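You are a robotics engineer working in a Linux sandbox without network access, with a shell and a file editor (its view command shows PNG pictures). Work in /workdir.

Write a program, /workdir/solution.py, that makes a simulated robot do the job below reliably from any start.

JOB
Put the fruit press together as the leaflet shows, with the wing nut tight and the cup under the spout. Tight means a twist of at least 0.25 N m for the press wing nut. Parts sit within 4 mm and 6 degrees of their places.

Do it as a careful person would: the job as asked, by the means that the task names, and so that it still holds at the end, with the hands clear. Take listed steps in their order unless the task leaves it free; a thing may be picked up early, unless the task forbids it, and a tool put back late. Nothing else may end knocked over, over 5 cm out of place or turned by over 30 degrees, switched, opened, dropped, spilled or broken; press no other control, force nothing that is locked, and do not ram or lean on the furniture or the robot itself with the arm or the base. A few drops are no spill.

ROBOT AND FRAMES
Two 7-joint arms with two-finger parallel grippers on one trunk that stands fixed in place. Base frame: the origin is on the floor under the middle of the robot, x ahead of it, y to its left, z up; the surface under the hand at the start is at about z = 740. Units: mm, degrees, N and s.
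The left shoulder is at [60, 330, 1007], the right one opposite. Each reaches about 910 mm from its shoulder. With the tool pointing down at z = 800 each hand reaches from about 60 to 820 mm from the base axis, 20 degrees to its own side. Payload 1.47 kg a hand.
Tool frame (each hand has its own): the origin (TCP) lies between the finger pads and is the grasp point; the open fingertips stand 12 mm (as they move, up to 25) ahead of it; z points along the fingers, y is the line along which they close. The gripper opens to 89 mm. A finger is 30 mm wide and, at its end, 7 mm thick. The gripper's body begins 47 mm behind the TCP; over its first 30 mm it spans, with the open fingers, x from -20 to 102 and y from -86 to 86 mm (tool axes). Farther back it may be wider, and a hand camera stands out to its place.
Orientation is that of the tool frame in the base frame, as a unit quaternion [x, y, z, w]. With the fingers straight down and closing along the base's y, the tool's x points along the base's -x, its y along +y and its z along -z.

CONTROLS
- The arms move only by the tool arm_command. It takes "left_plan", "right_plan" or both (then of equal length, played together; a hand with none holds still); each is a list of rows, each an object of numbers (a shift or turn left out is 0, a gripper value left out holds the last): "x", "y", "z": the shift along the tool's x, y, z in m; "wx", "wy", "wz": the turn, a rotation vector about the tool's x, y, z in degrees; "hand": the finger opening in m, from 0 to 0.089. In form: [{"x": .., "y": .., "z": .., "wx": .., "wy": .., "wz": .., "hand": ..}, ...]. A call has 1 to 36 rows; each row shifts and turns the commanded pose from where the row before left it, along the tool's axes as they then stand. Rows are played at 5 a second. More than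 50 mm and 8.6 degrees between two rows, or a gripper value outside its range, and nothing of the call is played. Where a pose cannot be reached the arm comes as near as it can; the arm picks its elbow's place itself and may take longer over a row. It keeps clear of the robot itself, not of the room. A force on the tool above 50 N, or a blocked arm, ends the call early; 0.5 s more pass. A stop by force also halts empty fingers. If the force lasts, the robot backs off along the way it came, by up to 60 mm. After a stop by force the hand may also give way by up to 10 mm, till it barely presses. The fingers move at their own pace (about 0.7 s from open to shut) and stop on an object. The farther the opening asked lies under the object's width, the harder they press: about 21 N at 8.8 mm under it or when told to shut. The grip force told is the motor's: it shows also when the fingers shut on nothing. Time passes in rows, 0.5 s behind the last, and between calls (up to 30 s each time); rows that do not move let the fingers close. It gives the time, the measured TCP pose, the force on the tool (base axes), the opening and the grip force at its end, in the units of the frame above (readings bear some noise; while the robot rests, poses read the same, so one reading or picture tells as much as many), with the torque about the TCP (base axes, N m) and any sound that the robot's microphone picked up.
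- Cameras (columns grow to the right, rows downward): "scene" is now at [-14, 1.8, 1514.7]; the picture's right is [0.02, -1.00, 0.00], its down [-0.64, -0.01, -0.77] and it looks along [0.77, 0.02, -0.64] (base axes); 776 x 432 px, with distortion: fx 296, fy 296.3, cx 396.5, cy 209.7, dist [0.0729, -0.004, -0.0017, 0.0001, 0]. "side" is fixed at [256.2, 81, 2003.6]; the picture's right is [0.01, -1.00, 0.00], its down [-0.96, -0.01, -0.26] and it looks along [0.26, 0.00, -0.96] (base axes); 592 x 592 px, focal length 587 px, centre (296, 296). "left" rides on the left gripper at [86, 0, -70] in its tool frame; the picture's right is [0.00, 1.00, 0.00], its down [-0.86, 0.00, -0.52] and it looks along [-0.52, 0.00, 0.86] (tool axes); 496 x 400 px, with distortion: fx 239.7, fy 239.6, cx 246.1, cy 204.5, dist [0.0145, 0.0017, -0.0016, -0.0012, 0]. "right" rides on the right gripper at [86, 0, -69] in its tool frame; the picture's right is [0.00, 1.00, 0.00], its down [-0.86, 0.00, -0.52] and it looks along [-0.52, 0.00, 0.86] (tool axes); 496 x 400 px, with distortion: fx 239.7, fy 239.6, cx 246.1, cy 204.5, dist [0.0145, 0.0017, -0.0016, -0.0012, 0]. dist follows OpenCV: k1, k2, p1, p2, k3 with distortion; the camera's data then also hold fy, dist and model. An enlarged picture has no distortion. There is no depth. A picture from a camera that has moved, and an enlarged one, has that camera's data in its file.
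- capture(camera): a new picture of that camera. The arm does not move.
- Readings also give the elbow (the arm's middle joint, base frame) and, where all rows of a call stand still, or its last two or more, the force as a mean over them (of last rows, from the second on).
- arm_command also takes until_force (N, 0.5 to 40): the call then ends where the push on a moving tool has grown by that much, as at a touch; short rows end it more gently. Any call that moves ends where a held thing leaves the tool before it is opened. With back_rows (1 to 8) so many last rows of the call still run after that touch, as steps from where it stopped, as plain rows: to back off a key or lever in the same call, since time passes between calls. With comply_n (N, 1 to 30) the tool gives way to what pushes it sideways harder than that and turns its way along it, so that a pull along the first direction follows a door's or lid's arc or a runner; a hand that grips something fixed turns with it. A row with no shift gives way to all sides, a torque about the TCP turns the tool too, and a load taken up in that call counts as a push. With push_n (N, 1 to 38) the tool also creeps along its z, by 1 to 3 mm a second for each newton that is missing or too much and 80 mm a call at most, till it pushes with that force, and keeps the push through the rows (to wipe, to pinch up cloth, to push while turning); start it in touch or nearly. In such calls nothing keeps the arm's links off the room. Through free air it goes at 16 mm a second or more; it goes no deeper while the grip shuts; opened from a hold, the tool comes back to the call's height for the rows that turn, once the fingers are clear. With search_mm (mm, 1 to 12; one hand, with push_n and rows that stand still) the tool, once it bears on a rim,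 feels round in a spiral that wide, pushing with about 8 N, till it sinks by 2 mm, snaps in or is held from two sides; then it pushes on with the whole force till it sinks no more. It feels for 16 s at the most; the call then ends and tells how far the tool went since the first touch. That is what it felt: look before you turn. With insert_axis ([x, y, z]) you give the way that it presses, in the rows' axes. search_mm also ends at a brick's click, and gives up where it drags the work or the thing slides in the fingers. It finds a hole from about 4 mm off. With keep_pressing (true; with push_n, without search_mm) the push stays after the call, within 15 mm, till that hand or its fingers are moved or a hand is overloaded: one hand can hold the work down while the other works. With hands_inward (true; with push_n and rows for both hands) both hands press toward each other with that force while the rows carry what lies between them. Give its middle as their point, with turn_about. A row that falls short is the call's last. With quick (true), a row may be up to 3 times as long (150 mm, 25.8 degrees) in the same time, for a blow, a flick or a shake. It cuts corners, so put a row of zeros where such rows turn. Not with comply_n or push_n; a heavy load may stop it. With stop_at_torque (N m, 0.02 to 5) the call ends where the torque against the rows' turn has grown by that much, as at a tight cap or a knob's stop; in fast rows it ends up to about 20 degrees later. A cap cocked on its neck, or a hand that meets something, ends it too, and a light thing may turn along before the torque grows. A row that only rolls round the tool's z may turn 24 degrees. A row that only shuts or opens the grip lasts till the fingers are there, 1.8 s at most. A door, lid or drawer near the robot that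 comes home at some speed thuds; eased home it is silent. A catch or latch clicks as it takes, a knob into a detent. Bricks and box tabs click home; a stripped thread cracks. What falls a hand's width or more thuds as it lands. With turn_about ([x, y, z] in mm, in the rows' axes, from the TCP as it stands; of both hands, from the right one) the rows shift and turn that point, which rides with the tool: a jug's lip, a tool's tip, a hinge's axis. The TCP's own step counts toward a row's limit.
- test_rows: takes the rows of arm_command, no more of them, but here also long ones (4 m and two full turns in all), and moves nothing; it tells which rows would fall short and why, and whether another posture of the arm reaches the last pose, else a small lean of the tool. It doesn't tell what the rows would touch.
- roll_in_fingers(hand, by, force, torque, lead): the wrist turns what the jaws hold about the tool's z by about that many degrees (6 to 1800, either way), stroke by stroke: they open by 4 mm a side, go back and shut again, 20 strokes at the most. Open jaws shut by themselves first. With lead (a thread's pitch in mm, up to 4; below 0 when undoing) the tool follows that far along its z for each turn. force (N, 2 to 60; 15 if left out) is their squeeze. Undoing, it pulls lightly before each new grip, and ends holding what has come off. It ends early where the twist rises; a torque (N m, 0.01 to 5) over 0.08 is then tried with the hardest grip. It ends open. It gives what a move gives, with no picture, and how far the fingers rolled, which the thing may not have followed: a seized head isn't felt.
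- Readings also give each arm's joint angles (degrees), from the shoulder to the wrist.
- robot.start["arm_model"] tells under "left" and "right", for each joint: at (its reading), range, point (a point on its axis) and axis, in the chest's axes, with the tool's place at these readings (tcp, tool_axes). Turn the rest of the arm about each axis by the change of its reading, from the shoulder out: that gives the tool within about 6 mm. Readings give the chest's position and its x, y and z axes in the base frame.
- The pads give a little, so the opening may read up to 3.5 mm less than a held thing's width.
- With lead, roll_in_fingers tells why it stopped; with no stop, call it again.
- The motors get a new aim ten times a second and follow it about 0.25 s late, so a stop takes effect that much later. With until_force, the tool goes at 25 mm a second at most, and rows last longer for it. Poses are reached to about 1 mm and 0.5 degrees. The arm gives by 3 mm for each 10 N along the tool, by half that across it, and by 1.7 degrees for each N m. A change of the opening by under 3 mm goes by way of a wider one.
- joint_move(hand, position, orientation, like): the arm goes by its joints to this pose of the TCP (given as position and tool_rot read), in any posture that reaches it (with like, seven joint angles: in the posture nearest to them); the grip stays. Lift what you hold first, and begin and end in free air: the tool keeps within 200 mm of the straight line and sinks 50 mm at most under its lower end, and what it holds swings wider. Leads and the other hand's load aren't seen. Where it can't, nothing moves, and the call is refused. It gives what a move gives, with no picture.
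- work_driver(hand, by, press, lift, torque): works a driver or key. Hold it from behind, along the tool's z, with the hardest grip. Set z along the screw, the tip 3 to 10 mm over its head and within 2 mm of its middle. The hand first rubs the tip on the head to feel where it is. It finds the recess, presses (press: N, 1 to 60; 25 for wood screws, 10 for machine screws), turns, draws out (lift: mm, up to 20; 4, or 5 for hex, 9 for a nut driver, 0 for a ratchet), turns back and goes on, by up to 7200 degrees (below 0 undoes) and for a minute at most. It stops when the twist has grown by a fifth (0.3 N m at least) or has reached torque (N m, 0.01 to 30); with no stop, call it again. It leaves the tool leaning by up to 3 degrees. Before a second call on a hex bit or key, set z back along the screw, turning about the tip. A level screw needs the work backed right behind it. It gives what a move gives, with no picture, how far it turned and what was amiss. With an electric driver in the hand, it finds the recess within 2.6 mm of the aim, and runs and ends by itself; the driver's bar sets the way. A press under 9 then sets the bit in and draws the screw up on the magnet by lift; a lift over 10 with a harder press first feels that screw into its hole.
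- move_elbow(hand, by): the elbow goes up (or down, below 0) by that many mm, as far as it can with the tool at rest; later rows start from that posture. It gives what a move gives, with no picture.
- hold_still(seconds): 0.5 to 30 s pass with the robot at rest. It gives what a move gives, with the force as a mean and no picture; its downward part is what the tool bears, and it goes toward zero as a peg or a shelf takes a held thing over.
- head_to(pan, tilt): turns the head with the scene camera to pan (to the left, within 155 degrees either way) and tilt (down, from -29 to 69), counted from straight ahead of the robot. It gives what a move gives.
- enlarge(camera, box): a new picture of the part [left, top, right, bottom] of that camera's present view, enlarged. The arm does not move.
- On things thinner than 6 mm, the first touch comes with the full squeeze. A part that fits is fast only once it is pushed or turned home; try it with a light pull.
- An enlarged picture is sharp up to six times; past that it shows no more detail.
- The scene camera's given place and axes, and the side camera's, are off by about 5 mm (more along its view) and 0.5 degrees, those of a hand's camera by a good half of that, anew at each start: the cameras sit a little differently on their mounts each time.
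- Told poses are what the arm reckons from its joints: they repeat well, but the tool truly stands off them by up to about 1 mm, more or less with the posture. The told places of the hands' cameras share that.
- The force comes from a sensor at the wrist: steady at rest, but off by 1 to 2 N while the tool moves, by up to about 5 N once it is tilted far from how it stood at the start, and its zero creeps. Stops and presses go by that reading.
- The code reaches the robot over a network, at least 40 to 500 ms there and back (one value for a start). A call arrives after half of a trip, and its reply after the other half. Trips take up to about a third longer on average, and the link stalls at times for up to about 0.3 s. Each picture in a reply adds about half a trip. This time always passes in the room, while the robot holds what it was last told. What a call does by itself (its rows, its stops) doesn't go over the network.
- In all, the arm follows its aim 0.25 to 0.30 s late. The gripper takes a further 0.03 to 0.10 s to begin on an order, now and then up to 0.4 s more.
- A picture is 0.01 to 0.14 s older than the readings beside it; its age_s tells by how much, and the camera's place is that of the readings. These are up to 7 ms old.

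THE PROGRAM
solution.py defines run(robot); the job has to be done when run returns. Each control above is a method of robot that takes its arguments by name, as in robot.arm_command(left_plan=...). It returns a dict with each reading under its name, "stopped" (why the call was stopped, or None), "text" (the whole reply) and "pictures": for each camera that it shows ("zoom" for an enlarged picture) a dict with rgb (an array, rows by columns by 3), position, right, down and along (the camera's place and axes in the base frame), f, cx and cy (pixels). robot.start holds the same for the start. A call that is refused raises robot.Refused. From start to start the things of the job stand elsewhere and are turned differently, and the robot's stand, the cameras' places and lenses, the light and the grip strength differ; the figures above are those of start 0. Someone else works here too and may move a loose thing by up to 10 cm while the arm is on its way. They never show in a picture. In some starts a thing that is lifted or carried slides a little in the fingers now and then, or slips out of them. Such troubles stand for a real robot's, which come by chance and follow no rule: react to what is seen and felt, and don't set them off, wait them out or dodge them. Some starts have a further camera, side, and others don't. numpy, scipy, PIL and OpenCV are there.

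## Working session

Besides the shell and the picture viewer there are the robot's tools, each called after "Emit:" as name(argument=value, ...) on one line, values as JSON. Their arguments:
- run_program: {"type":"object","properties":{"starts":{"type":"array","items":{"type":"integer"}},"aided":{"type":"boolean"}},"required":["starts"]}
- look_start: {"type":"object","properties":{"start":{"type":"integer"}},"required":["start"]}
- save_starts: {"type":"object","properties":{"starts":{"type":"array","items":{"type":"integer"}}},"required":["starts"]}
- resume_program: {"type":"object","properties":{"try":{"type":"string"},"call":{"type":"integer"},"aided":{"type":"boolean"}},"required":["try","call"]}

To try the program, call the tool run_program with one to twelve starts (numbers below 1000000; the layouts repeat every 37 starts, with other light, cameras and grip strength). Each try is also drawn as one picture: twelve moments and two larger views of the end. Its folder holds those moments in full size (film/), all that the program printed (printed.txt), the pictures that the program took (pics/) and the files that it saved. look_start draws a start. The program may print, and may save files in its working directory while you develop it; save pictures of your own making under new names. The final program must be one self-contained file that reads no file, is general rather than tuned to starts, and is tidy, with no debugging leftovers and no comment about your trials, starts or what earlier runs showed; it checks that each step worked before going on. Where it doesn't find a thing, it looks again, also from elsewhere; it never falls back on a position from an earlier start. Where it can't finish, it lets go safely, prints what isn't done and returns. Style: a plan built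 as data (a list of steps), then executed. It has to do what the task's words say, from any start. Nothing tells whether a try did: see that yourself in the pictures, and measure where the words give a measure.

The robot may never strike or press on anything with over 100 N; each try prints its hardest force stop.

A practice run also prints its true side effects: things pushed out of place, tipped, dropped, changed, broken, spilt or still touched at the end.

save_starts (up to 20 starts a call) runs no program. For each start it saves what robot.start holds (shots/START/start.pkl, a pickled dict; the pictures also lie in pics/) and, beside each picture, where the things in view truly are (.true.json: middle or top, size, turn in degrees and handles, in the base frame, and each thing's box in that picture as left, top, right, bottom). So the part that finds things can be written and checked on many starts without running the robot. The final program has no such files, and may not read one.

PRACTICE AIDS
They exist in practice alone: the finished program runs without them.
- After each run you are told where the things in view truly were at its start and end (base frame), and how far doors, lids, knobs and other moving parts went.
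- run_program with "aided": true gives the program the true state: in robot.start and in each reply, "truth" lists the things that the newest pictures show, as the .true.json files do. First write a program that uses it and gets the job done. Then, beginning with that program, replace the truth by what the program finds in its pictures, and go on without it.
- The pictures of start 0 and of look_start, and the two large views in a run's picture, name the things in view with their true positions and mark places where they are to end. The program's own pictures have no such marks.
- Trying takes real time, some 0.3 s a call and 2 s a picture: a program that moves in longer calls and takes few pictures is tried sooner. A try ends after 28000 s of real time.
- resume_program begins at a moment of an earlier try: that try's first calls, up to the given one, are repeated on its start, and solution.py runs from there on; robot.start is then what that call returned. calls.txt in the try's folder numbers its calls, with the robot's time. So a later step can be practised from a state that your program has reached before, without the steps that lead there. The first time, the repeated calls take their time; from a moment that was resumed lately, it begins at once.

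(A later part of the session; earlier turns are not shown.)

```bash
cd /workdir && cat src/d_arm.py
```

```text
# ---------------------------------------------------------------------------- the robot

class Link:
    """Calls the robot and keeps its newest readings."""

    def __init__(self, robot):
        self.robot = robot
        self.readings = robot.start

    def call(self, control, **arguments):
        try:
            reply = getattr(self.robot, control)(**arguments)
        except self.robot.Refused as refusal:
            raise Trouble(f"{control} was refused: {refusal}") from refusal
        if "left_position" in reply:
            self.readings = reply
        return reply

    def picture(self, camera, box=None):
        if box is None:
            return self.call("capture", camera=camera)["pictures"][camera]
        return self.call("enlarge", camera=camera, box=box)["pictures"]["zoom"]


NO_LOAD = np.zeros((0, 3))


class Arm:
    UPPER, FORE, WRIST, HAND = 297.7, 351.2, 76.0, 247.0
    STRETCH = 646.0
    ROLL_RANGE = 163.0
    BALL_RADII = np.array([50.0, 50, 58, 58, 52, 52, 55, 65])

    def __init__(self, link, room, side):
        self.link, self.room, self.side = link, room, side
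        start = link.robot.start
        self.shoulder = np.add(start["chest position"], start["arm_model"][side]["point"][1])
        self.sign = 1 if side == "left" else -1
        self.other = None
        self.load = NO_LOAD
        self.opening = 89.0
        self.mount = np.zeros(6)
        self.press = None
        self.parked = False
        self.aim = np.zeros(6)
        self.aim = self.pose
        last_joint = self.reading("joint angles")[6] * self.sign
        self.aim[3] += 360 * round((last_joint - self.posture(self.aim[None])[1][0]) / 360)
        self.lens = View(start["pictures"][side])
        self.eye = (self.lens.eye - self.aim[:3]) @ axes_of(self.aim)
        self.eye_axes = axes_of(self.aim).T @ self.lens.axes

    def reading(self, name):
        return np.array(self.link.readings[f"{self.side}_{name}"], float)

    @property
    def pose(self):
        """The measured pose, with its yaw counted like that of the commanded one."""
        angles = Rotation.from_quat(self.reading("tool_rot")).as_euler("ZYX", degrees=True)
        angles = self.aim[3:] + wrap(angles - [0, 0, 180] - self.aim[3:])
        return np.r_[self.reading("position"), angles]

    @property
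    def twist(self):
        """The torque with which the hand turns clockwise about its own axis."""
        return -float(self.reading("moment") @ axes_of(self.aim)[:, 2])

    @property
    def width(self):
        return float(self.reading("grip_width"))

    # ---- what the arm can do

    def posture(self, poses):
        """With the elbow up: the stretch, the wrist's roll and bend, and balls along the links."""
        axes = axes_of(poses)
        tool = axes[..., 2]
        hub = poses[:, :3] - self.HAND * tool
        inward = square_to(self.shoulder - hub, tool)
        for _ in range(3):
            wrist = hub + self.WRIST * inward
            stretch = length(wrist - self.shoulder)
            along = unit(wrist - self.shoulder)
            above = square_to(UP, along)
            span = np.clip(stretch, 100, self.STRETCH)[:, None]
            ahead = (self.UPPER ** 2 - self.FORE ** 2 + span ** 2) / (2 * span)
            elbow = self.shoulder + ahead * along + np.sqrt(self.UPPER ** 2 - ahead ** 2) * above
            hinge, chord = np.cross(above, along), unit(wrist - elbow)
            forearm = 0.975 * chord + 0.221 * np.cross(hinge, chord)
            inward = -square_to(forearm, tool)
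        nominal = poses[:, 3] - bearing(poses[:, :3] - self.shoulder)
        roll = np.degrees(np.arctan2(-dot(inward, axes[..., 1]), -dot(inward, axes[..., 0])))
        bend = np.degrees(np.arccos(dot(forearm, tool)))
        across = 45 * np.cross(tool, inward)
        balls = [hub + 30 * tool, hub - 20 * tool, wrist + across, wrist - across,
                 *(wrist - back * forearm for back in (80, 160, 240)), elbow]
        return stretch, nominal + wrap(roll - nominal), bend, np.stack(balls, 1)

    def ease(self, poses):
        """How far the poses lie inside the arm's limits (about in mm); below 0 is outside."""
        stretch, roll, bend, _ = self.posture(poses)
        return np.min([self.STRETCH - stretch, stretch - 215, 2 * (self.ROLL_RANGE - np.abs(roll)),
                       2 * (bend - 20), 2 * (150 - bend)], axis=0)

    def unwound(self, poses):
        """The same poses with their yaw in the turn that the wrist can take."""
        poses = np.array(poses, float, ndmin=2)
        poses[:, 3] -= 360 * np.round(self.posture(poses)[1] / 360)
        return poses

    def body(self, poses, opening, load):
        """The hand, its load and the links as points with radii."""
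        points = np.vstack([hand_points(opening), load])
        hand = poses[:, None, :3] + points @ axes_of(poses).transpose(0, 2, 1)
        return np.hstack([hand, self.posture(poses)[3]]), np.r_[np.zeros(len(points)), self.BALL_RADII]

    def clearance(self, poses):
        points, radii = self.body(poses, self.opening, self.load)
        gap = self.room.clearance(points, radii)
        other = self.other.aim[None]
        hand = other[0, :3] - np.outer([30, 110], axes_of(other)[0, :, 2])
        for ball, radius in zip([*hand, *self.other.posture(other)[3][0]], [100, 100, *self.BALL_RADII]):
            gap = np.minimum(gap, (length(points[:, ::4] - ball) - radius - 20).min(1))
        return gap

    def merit(self, ways, opening, ignore=()):
        """How well the empty hand could follow each way (ways by poses by 6); below 0 it cannot."""
        merit = np.minimum(self.ease(ways.reshape(-1, 6)).reshape(ways.shape[:2]).min(1) - 1, 35)
        able = merit > 0
        if able.any():
            body = self.body(ways[able].reshape(-1, 6), opening, NO_LOAD)
            gaps = self.room.clearance(*body, ("table", *ignore)).reshape(-1, ways.shape[1]).min(1)
            merit[able] = np.minimum(merit[able], 4 * (gaps - 2.5))
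        return merit

    def route(self, goal, margin=14.0):
        """Via poses of the shortest of a family of clear ways to the goal, the goal included."""
        ends = np.array([self.aim, goal])
        least_ease = min(0.0, self.ease(ends).min() - 1)
        end_gaps = self.clearance(ends)

        def clear(start, end):
            poses = between(start, end, 14, 6)
            if self.ease(poses).min() < least_ease:
                return False
            away = length(poses[:, None, :3] - ends[:, :3]) + 2 * length(poses[:, None, 3:] - ends[:, 3:])
            needed = np.minimum(margin, (end_gaps - 1 + 0.15 * away).min(1))
            return all((self.clearance(poses[k::3]) >= needed[k::3]).all()
                       for k in range(min(3, len(poses))))

        def exits(end):
            back = bearing(self.shoulder - end[:3])
            shifts = [rise * UP + pull * heading(back) + side * heading(back + 90)
                      for rise in (0, 50, 110, 180, 260, 340) for pull in (-90, 0, 70, 170)
                      for side in (0, -130, 130)]
            poses = np.array([moved(end, shift) for shift in shifts])
            return list(poses[self.ease(poses) >= least_ease])

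        def cost(*poses):
            changes = np.diff(poses, axis=0)
            return np.hypot(length(changes[:, :3]), length(changes[:, 3:])).sum()

        if clear(self.aim, goal):
            return [goal]
        firsts = [pose for pose in exits(self.aim) if clear(self.aim, pose)]
        lasts = [pose for pose in exits(goal) if clear(pose, goal)]
        pairs = sorted(itertools.product(firsts, lasts), key=lambda pair: cost(self.aim, *pair, goal))
        for first, last in pairs:
            if clear(first, last):
                return [first, last, goal]
        raise Trouble(f"the {self.side} hand has no clear way to {goal.round()}")

    # ---- moving

    def rows(self, poses, start=None):
        poses = np.array([self.aim if start is None else start, *poses])
        axes = axes_of(poses)
        shifts = np.einsum("ni,nij->nj", np.diff(poses[:, :3], axis=0), axes[:-1]) / 1000
        turns = Rotation.from_matrix(axes[:-1].transpose(0, 2, 1) @ axes[1:]).as_rotvec(degrees=True)
        return [dict(zip(("x", "y", "z", "wx", "wy", "wz"), map(float, (*shift, *turn))))
                for shift, turn in zip(shifts, turns)]

    def play(self, poses, opening=None, **options):
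        """Plays the poses and tells why the arm stopped early, if it did."""
        for first in range(0, len(poses), 36):
            part = poses[first:first + 36]
            rows = self.rows(part)
            if opening is not None:
                rows[0]["hand"], self.opening = opening / 1000, opening
            stopped = self.link.call("arm_command", **{f"{self.side}_plan": rows}, **options)["stopped"]
            start, self.aim = self.aim, part[-1].copy()
            if stopped:
                self.aim = self.nearest_on([start, *part])
                return stopped
        return None

    def nearest_on(self, poses):
        """The pose on this way that lies nearest to the measured one."""
        fine = np.vstack([poses[0], *(between(a, b, 0.2, 0.2) for a, b in itertools.pairwise(poses))])
        offset = fine - self.pose
        offset[:, 3] = wrap(offset[:, 3])
        return fine[np.argmin(length(offset))]

    def move(self, *goals, step=40.0, opening=None):
        """Straight moves through free air, with a short rest at each corner."""
        legs = [[*between(a, b, step, 8.0), b] for a, b in itertools.pairwise([self.aim, *goals])]
        self.arrive(self.play(np.vstack(legs), opening))

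    def arrive(self, stopped):
        """Checks a move through free air, and makes up for what the commanded pose has drifted."""
        goal = self.aim
        if not stopped and length(self.pose - goal) > 2.5:
            self.aim = self.pose
            stopped = self.play([*between(self.aim, goal, 10, 8), goal], until_force=10)
        offset = self.pose - goal
        if stopped or length(offset[:3]) > 4:
            self.aim = self.pose
            raise Trouble(f"the {self.side} hand did not arrive: {stopped or 'it fell short'}")
        self.aim += 0.4 * offset

    def swing(self, pose):
        """A move by the joints, high over the table, that ends with the elbow up."""
        stretch, roll, bend, balls = (value[0] for value in self.posture(pose[None]))
        outward, upper = bearing(balls[2] + balls[3] - 2 * self.shoulder), balls[-1] - self.shoulder
        tilt = math.degrees(math.atan2(upper @ heading(outward), upper[2]))
        knee = math.acos((self.UPPER ** 2 + self.FORE ** 2 - stretch ** 2) / (2 * self.UPPER * self.FORE))
        like = [-self.sign * outward, tilt - 10, 0, 203 - math.degrees(knee), 0, bend, self.sign * roll]
        reply = self.link.call("joint_move", hand=self.side, position=pose[:3].tolist(),
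                               orientation=Rotation.from_matrix(axes_of(pose)).as_quat().tolist(),
                               like=[float(angle) for angle in like])
        self.aim = pose.copy()
        self.arrive(reply["stopped"])

    def aloft(self, pose):
        """The pose high over this one from which the arm may swing."""
        offset = at(pose - [*self.shoulder, 0, 0, 0], 0)
        place = self.shoulder + unit(offset) * np.clip(length(offset), 300, 520)
        return self.unwound(pose_of(at(place, 1130), pose[3]))[0]

    def travel(self, goal, opening=None):
        if self.parked:
            self.parked = False
            self.swing(self.aloft(goal))
        self.move(*self.route(goal), opening=opening)
        if length(self.reading("elbow") - self.posture(self.aim[None])[3][0, -1]) > 70:
            self.link.call("move_elbow", hand=self.side, by=200.0)

    def park(self):
        """Takes the hand up and as far to its own side as the room lets it."""
        angles = self.sign * np.array([65.0, 45.0, 25.0, 10.0, 0.0])
        poses = np.array([pose_of(at(self.shoulder + 300 * heading(a), 1200), a, -15) for a in angles])
        pose = poses[np.argmax(self.room.clearance(*self.body(poses, 89.0, self.load)))]
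        if length(pose - self.aim) > 10:
            if self.aim[2] < 1100:
                self.move(*self.route(self.aloft(self.aim)))
            self.swing(pose)
        self.parked = True

    def feel(self, goal, force, step=5.0, **options):
        """A slow straight move that ends at a touch; tells whether it did."""
        return bool(self.play(between(self.aim, goal, step, 4), until_force=force, **options))

    def search(self, push, reach):
        """Presses down and feels round for an opening."""
        down = (-UP @ axes_of(self.aim)).tolist()
        self.link.call("arm_command", **{f"{self.side}_plan": [{}, {}]},
                       push_n=push, search_mm=reach, insert_axis=down)
        self.aim = moved(self.pose, -0.3 * push * UP)

    def grip(self, opening):
        self.link.call("arm_command", **{f"{self.side}_plan": [{"hand": opening / 1000}]})
        self.opening = max(opening, self.width)

    # ---- looking

    def lens_at(self, pose):
        """The hand's camera as it would stand at this pose."""
        axes = axes_of(pose)
        self.lens.told = pose[:3] + axes @ self.eye, axes @ self.eye_axes
        self.lens.remount(self.mount)
        return self.lens

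    def vantage(self, points, z, yaw, shift=0.0):
        """A pose at this height, with about this yaw, from which the camera sees all the points."""
        middle = at(points.mean(0), z) + shift
        back = heading(bearing(self.shoulder - middle))
        pulls = (0, 30, 60, 100, 150, 210, -50, -100)
        options = itertools.product(pulls, range(-180, 180, 20), (0, -25), (0, 40, 90))
        options = sorted(options, key=lambda o: abs(o[0]) + 0.8 * abs(o[1]) - 2 * o[2] + 1.5 * o[3])
        poses = self.unwound([pose_of(middle + pull * back + rise * UP, yaw + turn, lean)
                              for pull, turn, lean, rise in options])
        for pose in poses[self.ease(poses) > 8]:
            lens = self.lens_at(pose)
            above_fingers = lens.project(points)[:, 1].max() < lens.centre[1] + 0.18 * lens.focal[1]
            if above_fingers and lens.shows(points).all() and self.clearance(pose[None])[0] > 14:
                return pose
        raise Trouble(f"the {self.side} hand cannot look at {middle.round()}")

    def look(self, points=None):
        """A picture from the hand, enlarged round the points if there are any."""
        box = None if points is None else self.lens_at(self.pose).box_round(points)
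        return View(self.link.picture(self.side, box), self.mount)
```

```bash
cd /workdir && cat src/e_bench.py
```

```text
# ---------------------------------------------------------------------------- finding things

@dataclass(eq=False)
class Part:
    """A loose part. A slat in the rack has a slot: its place in the rack's own frame."""
    kind: str
    placing: np.ndarray = None
    slot: tuple = None


SLOTS = [(x, y, 6.0) for y in (-66, 0, 66) for x in (-90, -30, 30, 90)]
PRESS_SOLIDS = ("board", "tray", "stack", "basket")


def around(place, radius, z):
    return circle(radius, z)[::3, :3] + at(place, 0)


def fit_press(views, rough):
    """The press's placing, the share of its edges found, and the mount of the views' camera."""
    for view in views:
        view.remount(np.zeros(6))
    rays = [(view, unit(at(tray, POCKET_TOP - 6) - view.eye))
            for view in views for tray in spot([view], SHAPES["tray"], rough, 40)[:1]]

    def misses(values):
        gaps = [np.cross(at(values, POCKET_TOP - 6) - view.eye - view.axes @ values[2:], ray) for view, ray in rays]
        return np.concatenate([*gaps, values[2:] / 4, (values[:2] - rough[:2]) / 20])

    values = least_squares(misses, np.r_[rough[:2], 0, 0, 0]).x
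    fits = []
    for spans in ((4, 2.5), (6, 4, 2.5), (9, 6, 4, 2.5)):
        guess, mount = placing_of(values, yaw=rough[3]), np.r_[values[2:], 0, 0, 0]
        guess, _, mount = fit(views, tray_outline, guess, (6, 6, 0, 4, 0, 0), spans, mount)
        fits.append(fit(views, ring_outline, guess, (4, 4, 0, 2, 0, 0), (3, 2, 1, 0.7), mount))
    return max(fits, key=lambda found: found[1])


class Bench:
    """Knows where the press and the loose parts are, and looks for them."""
    TABLE_HALF = np.array([330.0, 590.0])

    def __init__(self, robot):
        self.link, self.room = Link(robot), Room(wall=-520.0)
        self.arms = left, right = [Arm(self.link, self.room, side) for side in ("left", "right")]
        left.other, right.other = right, left
        self.room.things.update(
            robot=[Prism(arm.shoulder, 1000, 85) for arm in self.arms], stack=[], basket=[],
            unseen=[Prism((700, 0), SPINDLE_TOP, half=(450, 1200))])
        self.press = self.head_mount = self.rack = None
        self.wanted = {"plate": 1, "spacer": 3, "hoop": 1, "washer": 1, "nut": 1, "cup": 1}
        self.parts = [Part("slat", slot=slot) for slot in SLOTS]
        self.on_table = []

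    def loose(self, kind):
        return [part for part in self.parts if part.kind == kind]

    def put(self, part, placing):
        """Notes where a loose part stands."""
        part.placing = placing
        if part not in self.parts:
            self.parts.append(part)
        self.room.things[part] = [SHAPES[part.kind].solid(placing)]
        self.on_table.append(placing[:2])

    def forget(self, part):
        self.parts.remove(part)
        self.room.things.pop(part, None)

    def in_rack(self, slot):
        return self.rack + np.r_[turn_of(self.rack) @ slot, 0, 0, 0]

    def put_rack(self, placing):
        if self.rack is not None:
            placing[3] = self.rack[3] + wrap(placing[3] - self.rack[3], 180)
        self.rack = placing
        self.room.things["rack"] = [SHAPES["rack"].solid(placing)]
        for slat in self.parts:
            if slat.slot is not None:
                self.put(slat, self.in_rack(slat.slot))

    def on_press(self, points):
        solids = [solid for name in PRESS_SOLIDS for solid in self.room.things[name]]
        return any(solid.distance(points).min() < 0 for solid in solids)

    def free_places(self, shape):
        """Placings on the table, between the things seen on it, with room for the shape."""
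        low, high = np.min(self.on_table, axis=0), np.max(self.on_table, axis=0)
        places = np.array([(x, y, TABLE + 5) for x in np.arange(low[0], high[0], 40)
                           for y in np.arange(low[1], high[1], 40)])
        gaps = self.room.clearance(places[:, None], np.array([shape.radius]), ("table",))
        return [placing_of(place) for place in places[gaps > 20]]

    def use(self, arm):
        arm.other.park()
        if abs(arm.reading("joint angles")[2]) > 80:
            arm.park()
        return arm

    def by_distance(self, place):
        return sorted(self.arms, key=lambda arm: length(arm.shoulder[:2] - place[:2]))

    # ---- the press

    def overview(self, pan):
        for arm in self.arms:
            arm.park()
        self.link.call("head_to", pan=float(pan), tilt=55.0)
        return View(self.link.picture("scene"), self.head_mount)

    def set_press(self, placing):
        self.press = placing
        self.room.wall = min(placing[1] - 780, -520.0)
        self.room.things["spindle"] = [Prism(placing, SPINDLE_TOP, 7)]
        self.room.things["tray"] = [
            Prism(placing, POCKET_TOP, 100),
            Prism(placing[:3] + 115 * heading(placing[3]), POCKET_TOP - 8, half=(16, 13), yaw=placing[3])]
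        self.room.things["board"] = [
            Prism(placing[:3] + 37.5 * heading(placing[3]), BOARD_TOP, half=(143, 105), yaw=placing[3])]

    def find_press(self):
        for pan in (0, 40, -40):
            view = self.overview(pan)
            for tray in spot([view], SHAPES["tray"], (600, 0), (400, 700)):
                close = View(self.link.picture("scene", view.box_round(around(tray, 220, BOARD_TOP))))
                for board in spot([close], SHAPES["board"], tray, 12):
                    for arm in self.arms:
                        arm.press = None
                    return self.set_press(placing_of(tray, yaw=board[3]))
        raise Trouble("the press is not in sight")

    def calibrate(self, arm):
        """Measures the press, and how the hand's camera is mounted, from three sides."""
        points = np.vstack([around(self.press, 100, POCKET_TOP), at(self.press, SPINDLE_TOP)])
        outward = bearing(self.press[:3] - arm.shoulder)
        views = []
        for turn, aside, z in ((-115, 0, 1020), (0, 85, 1070), (115, 0, 1020)):
            shift = aside * heading(outward + 90 * np.sign(wrap(self.press[3] - outward)))
            self.use(arm).travel(arm.vantage(points, z, outward + turn, shift))
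            views.append(arm.look(around(self.press, 115, POCKET_TOP)))
        placing, share, mount = fit_press(views, self.press)
        if share < 0.5:
            raise Trouble(f"the {arm.side} camera cannot make out the press")
        arm.press, arm.mount = placing, mount

    def measure_press(self):
        near, far = self.by_distance(self.press)
        if near.press is None:
            self.calibrate(near)
            self.set_press(near.press)
        if far.press is None and length(far.shoulder[:2] - self.press[:2]) < 830:
            self.calibrate(far)

    def follow_press(self):
        """Makes up for a small shift of the press, which stands loose on the table."""
        arm = self.use(self.by_distance(self.press)[0])
        points = around(self.press, 105, POCKET_TOP)
        arm.travel(arm.vantage(points, 1040, bearing(self.press[:3] - arm.shoulder)))
        placing, share = best_fit(arm.look(points), tray_outline, arm.press, (3, 3, 0, 2, 0, 0), (3, 2, 1),
                                  (-6, 0, 6))
        shift = placing - arm.press
        if share > 0.25 and length(shift) > 1.5:
            for each in self.arms:
                each.press = None if each.press is None else each.press + shift
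            self.set_press(arm.press)

    # ---- the loose things

    def survey(self):
        """Finds the leaflet, the rack and the parts on the table anew."""
        whole = self.overview(bearing(self.press[:3]))
        if self.head_mount is None:
            for tray in spot([whole], SHAPES["tray"], self.press, 40)[:1]:
                self.head_mount = np.r_[(self.press - tray)[:3] @ whole.axes, 0, 0, 0]
                whole.remount(self.head_mount)
        for placing in spot([whole], SHAPES["leaflet"], self.press[:2] + (220, 0), (180, 350))[:1]:
            self.room.things["leaflet"] = [Leaflet(placing, placing[3])]
        views = []
        for side in (1, -1):
            corners = [(x, side * y, 0) for x in (-270, 300) for y in (0, self.TABLE_HALF[1])]
            box = whole.box_round(self.press[:3] + corners)
            views.append(View(self.link.picture("scene", box), self.head_mount))
        for part in [part for part in self.parts if part.kind != "slat"]:
            self.forget(part)
        for placing in spot(views, SHAPES["rack"], self.press, self.TABLE_HALF):
            if self.room.things["board"][0].distance(placing[:3]) > 50:
                self.put_rack(placing)
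                break
        if self.rack is None:
            raise Trouble("the rack is not in sight")
        self.gather(views)
        self.room.things.pop("unseen", None)
        for offset in itertools.product((160, -150), (0, 240, -240, 460, -460)):
            if self.missing():
                self.gather([self.peek(self.press[:2] + offset)])

    def peek(self, place):
        """A wide picture from above of what the head may not see."""
        arm = self.use(self.by_distance(place)[0])
        arm.travel(arm.vantage(around(place, 70, TABLE), 1010, bearing(at(place, 0) - arm.shoulder)), 89)
        return arm.look()

    def missing(self):
        return [kind for kind, count in self.wanted.items() if len(self.loose(kind)) < count]

    def gather(self, views):
        for kind in self.missing():
            for placing in spot(views, SHAPES[kind], self.press, self.TABLE_HALF):
                hidden = self.on_press(np.linspace(at(placing, TABLE + SHAPES[kind].height), views[0].eye, 80))
                free = all(length(placing[:2] - part.placing[:2]) > 35 for part in self.parts)
                if free and not hidden and kind in self.missing():
                    self.put(Part(kind), placing)

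    def locate_rack(self, arm):
        points = around(self.rack, 110, TABLE)
        self.use(arm).travel(arm.vantage(points, 1030, bearing(self.rack[:3] - arm.shoulder)))
        view = arm.look()
        for guess in spot([view], SHAPES["rack"], self.rack, 130):
            placing, share = best_fit(view, rack_outline, guess, (5, 5, 0, 3, 0, 0), (5, 3, 1.5), range(-16, 17, 8))
            if share > 0.2 and self.room.things["board"][0].distance(placing[:3]) > 50:
                return self.put_rack(placing)
        raise Trouble("the rack is not where it was")

    def measure(self, arm, shape, placing, yaw):
        """The placing of a thing as seen from close by; None if it is not about where expected."""
        top = placing[2] + shape.height
        points = around(placing, shape.radius + 18, top - 5)
        self.use(arm).travel(arm.vantage(points, top + 60 + shape.radius, yaw))
        view = arm.look(points)
        for guess in spot([view], shape, placing, 16, placing[2], strictness=0.4):
            placing, share, _ = fit([view], shape.outline, guess, (3, 3, 0, 6 * (len(shape.yaws) > 1), 0, 0))
            if share > 0.45:
                return placing
        return None

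    def locate(self, arm, part, yaw):
        """Measures a part, and follows it if it has been moved."""
        shape = SHAPES[part.kind]
        others = [other.placing for other in self.parts if other is not part]
        for turn in (0, 0, 90):
            placing = self.measure(arm, shape, part.placing, yaw + turn)
            if placing is not None:
                return self.put(part, placing)
            for guess in spot([arm.look()], shape, part.placing, 130, strictness=0.7):
                if all(length(guess[:2] - other[:2]) > 35 for other in others):
                    self.put(part, guess)
                    break
        raise Trouble(f"the {part.kind} is not where it was")

    def locate_mark(self, arm):
        """Measures the cup's place anew, since tightening the nut can turn the press."""
        mark = placing_of(self.press[:3] + CUP_DISTANCE * heading(self.press[3]), BOARD_TOP)
        for turn, shift in ((0, 0), (50, -25), (-50, 25)):
            guess = moved(mark, shift * heading(self.press[3] + 90))
            placing = self.measure(arm, SHAPES["mark"], guess, self.press[3] + turn)
            if placing is not None:
                return placing
        raise Trouble("the cup's ring is not in sight")

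    @staticmethod
    def offset(arm, kind, placing):
        """How far a thing under the hand is from this placing; infinite if it is not seen."""
        found, share, _ = fit([arm.look()], SHAPES[kind].outline, placing, (2, 2, 0, 0, 0, 0), (3, 1.5))
        return (found - placing)[:3] if share > 0.3 else np.full(3, math.inf)

    @staticmethod
    def measure_slat(arm, placing):
        """The placing of the upright slat that is expected under the hand; None if there is none."""
        view = arm.look(np.vstack([around(placing, 28, placing[2] + z) for z in (55, 115)]))
        placing, share = best_fit(view, slat_outline, placing, (2, 2, 0, 0.7, 0.3, 0.3), (2, 1, 0.6),
                                  np.linspace(-7.5, 7.5, 7))
        return placing if share > 0.6 else None
```

```bash
cd /workdir && cat src/f_job.py
```

```text
# ---------------------------------------------------------------------------- handling

NO_TILT = (0.0, 0.0, 0.0)


@dataclass
class Grip:
    """A hold on a part. The offset leads from the part's foot to the TCP: along the tool's
    heading, across it and up. The fingertips' lowest corner stands `low` over the foot."""
    offset: np.ndarray
    lean: float
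    width: float
    low: float

    def pose(self, foot, yaw, tilt=NO_TILT):
        along, across, up = self.offset
        position = foot[:3] + along * heading(yaw) + across * heading(yaw + 90) + up * UP
        return tipped(pose_of(position, yaw, self.lean), tilt, foot[:3])


# For each part: the width where it is gripped, the fingertips' height, the grip's places across.
HOLDS = {"plate": (50, 17, [0]), "spacer": (52, 4, [0]), "washer": (45, 2.5, [0]), "nut": (32.6, 3, [0]),
         "hoop": (27, 1.5, [70, -70]), "cup": (54, 27, [0]), "slat": (10, 99, [0])}
LEANS = (0, -12, -25, -38, 20, 32, 40)
PECKS = [(-2.5, 0), (2.5, 0), (0, -2), (0, 2), (-5, 0), (5, 0), (-2.5, 2), (2.5, -2), (-2.5, -2), (2.5, 2)]


def grips_for(kind):
    width, low, sides = HOLDS[kind]
    tip, grips = fingertip(width), []
    for lean, across in itertools.product(LEANS, sides):
        cos, sin, _ = heading(lean)
        along = tip * sin - np.clip(0.6 * lean, -12, 12) * cos
        if kind == "slat":
            spread = 16 * abs(sin) / cos - min(32 * cos, 16 * cos / max(abs(sin), 0.01))
            along = tip * sin - np.sign(lean) * (16 * cos + spread / 2)
        grips.append(Grip(np.array([along, across, low + tip * cos + 16 * abs(sin)]), lean, width, low))
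    return grips


@dataclass
class Target:
    """Where a part's foot is to go, through which shifts it gets there, with which yaws of the
    tool, what the hand may come near, how the part is tilted, how far it is turned there, and
    how far the hand may lean."""
    foot: np.ndarray
    shifts: list
    yaws: Sequence = range(0, 360, 10)
    ignore: tuple = ()
    tilt: Sequence = NO_TILT
    turn: float = 0.0
    most_lean: float = 90.0

    def rate(self, arm, grip):
        """The merit and the yaw of the most comfortable way there; below 0 there is none."""
        if abs(grip.lean) > self.most_lean:
            return -1.0, 0.0
        stops = [(shift, 0.0) for shift in [0.0, *self.shifts]]
        stops += [(0.0, share * self.turn) for share in (0.5, 1) if self.turn]
        yaws = arm.unwound([grip.pose(self.foot, yaw) for yaw in self.yaws])[:, 3]
        ways = np.array([[grip.pose(self.foot[:3] + shift, yaw + turn, self.tilt) for shift, turn in stops]
                         for yaw in yaws])
        merit = arm.merit(ways, min(grip.width + 26, 89), self.ignore)
        twist = np.abs(wrap(yaws + self.turn / 2 - bearing(self.foot[:3] - arm.shoulder)))
        best = np.argmax(np.where(merit > 0, merit + 10 - twist / 18, merit))
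        return merit[best], yaws[best]


def place_of(part):
    """A part's own place, as a target for the hand."""
    if part.kind == "slat":
        return Target(part.placing, [26 * UP], part.placing[3] + np.array([0, 180]), (part, "spindle", "basket"))
    yaws = part.placing[3] + np.array([0, 180]) if part.kind == "nut" else range(0, 360, 10)
    return Target(part.placing, [45 * UP], yaws, (part,))


def extent(part):
    """Points on the outside of a part."""
    shape = SHAPES[part.kind]
    rims = [rectangle(*shape.half, z, corner=0, spacing=8) if any(shape.half) else circle(shape.radius, z)[::2]
            for z in np.linspace(0, shape.height, 2 + int(shape.height // 50))]
    return placed(np.vstack(rims), part.placing)[:, :3]


@dataclass
class Hold:
    arm: Arm
    part: Part
    grip: Grip
    worth: float = 0.0

    @property
    def kept(self):
        return -4.5 < self.arm.width - self.grip.width < 2.5


class Hands:
    """Takes parts up, carries them and sets them down."""

    def __init__(self, bench):
        self.bench = bench
        self.hold = None

    def holds(self, parts, target):
        """All holds that serve both the place of one of the parts and the target."""
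        for arm, grip in itertools.product(self.bench.arms, grips_for(parts[0].kind)):
            there = target.rate(arm, grip)[0]
            for part in parts if there > 0 else ():
                merit = min(there, place_of(part).rate(arm, grip)[0])
                if merit > 0:
                    reach = length(part.placing[:2] - arm.shoulder[:2])
                    yield Hold(arm, part, grip, merit - 0.7 * abs(grip.lean) - reach / 25 - 6 * arm.parked)

    def best_hold(self, parts, target):
        return max(self.holds(parts, target), key=lambda hold: hold.worth, default=None)

    def choose(self, kind, target, stands=()):
        """A hold on a part of this kind that can bring it to the target.

        If there is none, the part is first moved to a place from which there is one.
        """
        parts = self.bench.loose(kind)
        if not parts:
            raise Trouble(f"no {kind} is in sight")
        return self.best_hold(parts, target) or self.relay(parts, target, stands)

    def fetch(self, kind, target, stands=()):
        hold = self.choose(kind, target, stands)
        self.take(hold)
        return hold.arm

    def stopovers(self, kind, near, stands=()):
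        """Parts as they would stand at the places where one can be left, the nearest first."""
        if kind == "slat":
            empty = set(SLOTS) - {slat.slot for slat in self.bench.parts}
            groups = [[Part(kind, self.bench.in_rack(slot), slot) for slot in empty],
                      [Part(kind, placing) for placing in stands]]
        else:
            groups = [[Part(kind, placing) for placing in self.bench.free_places(SHAPES[kind])]]
        return [part for group in groups for part in sorted(group, key=lambda p: length(p.placing[:2] - near[:2]))]

    def relay(self, parts, target, stands):
        kind = parts[0].kind
        for stopover in self.stopovers(kind, (parts[0].placing[:2] + target.foot[:2]) / 2 - (100, 0), stands)[:40]:
            first = self.best_hold(parts, place_of(stopover))
            second = first and self.best_hold([stopover], target)
            if second:
                self.take(first)
                self.set_down(stopover)
                return second
        raise Trouble(f"no hand can bring the {kind} to the press")

    def put_back(self):
        """Leaves the held part at a safe place near to where it came from."""
        hold = self.hold
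        for stopover in self.stopovers(hold.part.kind, hold.part.placing):
            if place_of(stopover).rate(hold.arm, hold.grip)[0] > 0:
                return self.set_down(stopover)
        raise Trouble(f"there is no room to leave the {hold.part.kind}")

    def set_down(self, stopover):
        target = place_of(stopover)
        seat = self.bring(target)
        self.insert(seat, 3, 9)
        self.bench.put(stopover, np.r_[stopover.placing[:3], seat[3], 0, 0])
        self.release(9 if stopover.kind == "slat" else 20, SHAPES[stopover.kind].height - self.hold.grip.low + 12)

    def take(self, hold):
        arm, part, grip = self.bench.use(hold.arm), hold.part, hold.grip
        opening = min(grip.width + 24, 89)
        if part.kind != "slat":
            self.bench.locate(arm, part, place_of(part).rate(arm, grip)[1])
        merit, yaw = place_of(part).rate(arm, grip)
        if merit <= 0:
            raise Trouble(f"the {part.kind} has moved out of the hand's reach")
        gate = moved(grip.pose(part.placing, yaw), (SHAPES[part.kind].height - grip.low + 9) * UP)
        arm.travel(gate, opening)
        if part.kind == "slat":
            yaw += self.sight_slat(arm, part)
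        elif length(self.bench.offset(arm, part.kind, part.placing)) > 3:
            raise Trouble(f"the {part.kind} has been moved")
        goal = grip.pose(part.placing, yaw)
        if arm.feel(goal, 4):
            arm.move(gate)
            raise Trouble(f"the fingers met something on their way to the {part.kind}")
        arm.grip(0)
        if not hold.kept:
            arm.grip(opening)
            arm.move(gate)
            self.bench.forget(part)
            raise Trouble(f"the fingers missed the {part.kind}")
        pose = arm.pose
        offset = pose[:3] - part.placing[:3]
        hold.grip = Grip(np.array([offset @ heading(pose[3]), grip.offset[1], offset[2]]), pose[4],
                         grip.width, grip.low)
        arm.load = (extent(part) - pose[:3]) @ axes_of(pose)
        self.hold = hold
        self.bench.forget(part)
        arm.move(moved(goal, place_of(part).shifts[-1]))
        self.check_hold()

    def sight_slat(self, arm, slat):
        """Corrects a slat's placing by a look from just above; gives the change of its yaw."""
        placing = self.bench.measure_slat(arm, slat.placing)
        if placing is None:
            self.bench.locate_rack(arm)
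            raise Trouble("the slat is not where it was")
        change = placing[3] - slat.placing[3]
        slat.placing = np.r_[placing[:3] + turn_of(placing) @ (105 * UP) - 105 * UP, placing[3], 0, 0]
        return change

    def check_hold(self):
        if not self.hold.kept:
            raise Trouble(f"the {self.hold.part.kind} slipped out of the fingers")

    def bring(self, target):
        """Carries the held part to the target's last shift; gives the pose at the target."""
        arm, grip = self.hold.arm, self.hold.grip
        seat = grip.pose(target.foot, target.rate(arm, grip)[1], target.tilt)
        arm.travel(moved(seat, target.shifts[-1]))
        self.check_hold()
        return seat

    def lower(self, seat, force):
        """Lowers the held part till it rests on something; gives its height over the seat."""
        arm, before = self.hold.arm, math.inf
        while True:
            arm.feel(np.r_[seat[:2], seat[2] - 4.5, arm.aim[3:]], force)
            self.check_hold()
            height = arm.pose[2] - seat[2]
            if height < 2 or height > before - 2:
                return height
            before = height

    def insert(self, seat, force, slack):
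        """Lowers the held part to its seat, and tries round for the way in if it lands on a rim."""
        arm, kind, start = self.hold.arm, self.hold.part.kind, self.hold.arm.aim.copy()
        height = self.lower(seat, force)
        for along, across in PECKS if kind == "slat" else ():
            if height >= slack:
                place = seat[:3] + along * heading(seat[3]) + across * heading(seat[3] + 90)
                above = np.r_[arm.aim[:2], seat[2] + height + 3, arm.aim[3:]]
                arm.move(above, np.r_[place[:2], above[2:]])
                height = self.lower(np.r_[place, seat[3:]], force)
        if height >= slack and kind != "slat":
            arm.search(force, 7)
            height = self.lower(np.r_[arm.aim[:2], seat[2:]], force)
        if not -3.5 < height < slack:
            arm.move(np.r_[arm.aim[:2], start[2:]], step=10)
            raise Trouble(f"the {kind} does not find its seat")

    def release(self, spare, rise):
        arm, grip = self.hold.arm, self.hold.grip
        arm.grip(grip.width + spare)
        arm.load, self.hold = NO_LOAD, None
        arm.move(moved(arm.aim, rise * UP))

    def empty(self):
        """Leaves the hands empty; tells whether a part has got lost."""
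        if self.hold is None:
            return False
        if self.hold.kept:
            self.put_back()
            return False
        self.release(25, 0)
        return True


class Fork:
    """The open fingers on both sides of the nut's hub, where they can drive its wings round."""
    OPENING, HEIGHT, LIFT = 46.0, 993.0, 42.0
    PLAY = 46.0

    def __init__(self, arm, press):
        self.arm, self.middle = arm, at(press, self.HEIGHT)
        self.last = bearing(self.middle - arm.shoulder) - 90
        self.placed = False
        for slant in (0, 3, 6, 9, 12):
            self.tilt = slant * heading(self.last)
            if arm.ease(self.pose(self.last, self.LIFT)[None])[0] > 6:
                break

    def pose(self, yaw, lift=0.0):
        middle = self.middle + lift * UP
        return tipped(pose_of(middle, yaw), self.tilt, middle)

    def roll(self, start, end, step, lift=0.0):
        return [self.pose(yaw, lift) for yaw in (start, *sweep(start, end, step), end)]

    def straddle(self, wings):
        """Comes down between the wings, as far back as the wrist allows; tells whether it got there."""
        arm = self.arm
        first = self.last + 60 + (wings - self.PLAY / 2 - self.last - 60) % 180
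        if self.placed:
            arm.arrive(arm.play(self.roll(arm.aim[3], first, 23, self.LIFT)))
        else:
            arm.travel(self.pose(first, self.LIFT), self.OPENING)
        self.placed = not arm.feel(self.pose(first), 6, step=10)
        if not self.placed:
            arm.move(self.pose(first, self.LIFT))
        return self.placed

    def drive(self, free, torque):
        """Makes one stroke, quickly while the nut runs free; tells whether it resists with this torque."""
        arm, idle = self.arm, self.arm.twist
        brake = np.clip(arm.aim[3] - self.PLAY / 2 - free, self.last, arm.aim[3])
        seated = arm.play(self.roll(arm.aim[3], brake, 16) + self.roll(brake, self.last, 3), stop_at_torque=0.3)
        while seated and arm.twist - idle < torque and arm.aim[3] > self.last - 55:
            arm.play(self.roll(arm.aim[3], arm.aim[3] - 4, 2))
        return arm.twist - idle >= torque

    def back_off(self):
        """Turns back till the fingers stand clear of the wings."""
        self.arm.play(self.roll(self.arm.aim[3], self.arm.aim[3] + 12, 6))

    def leave(self):
        yaw = self.arm.aim[3] + 12
        self.arm.move(self.pose(yaw), self.pose(yaw, self.LIFT))
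```

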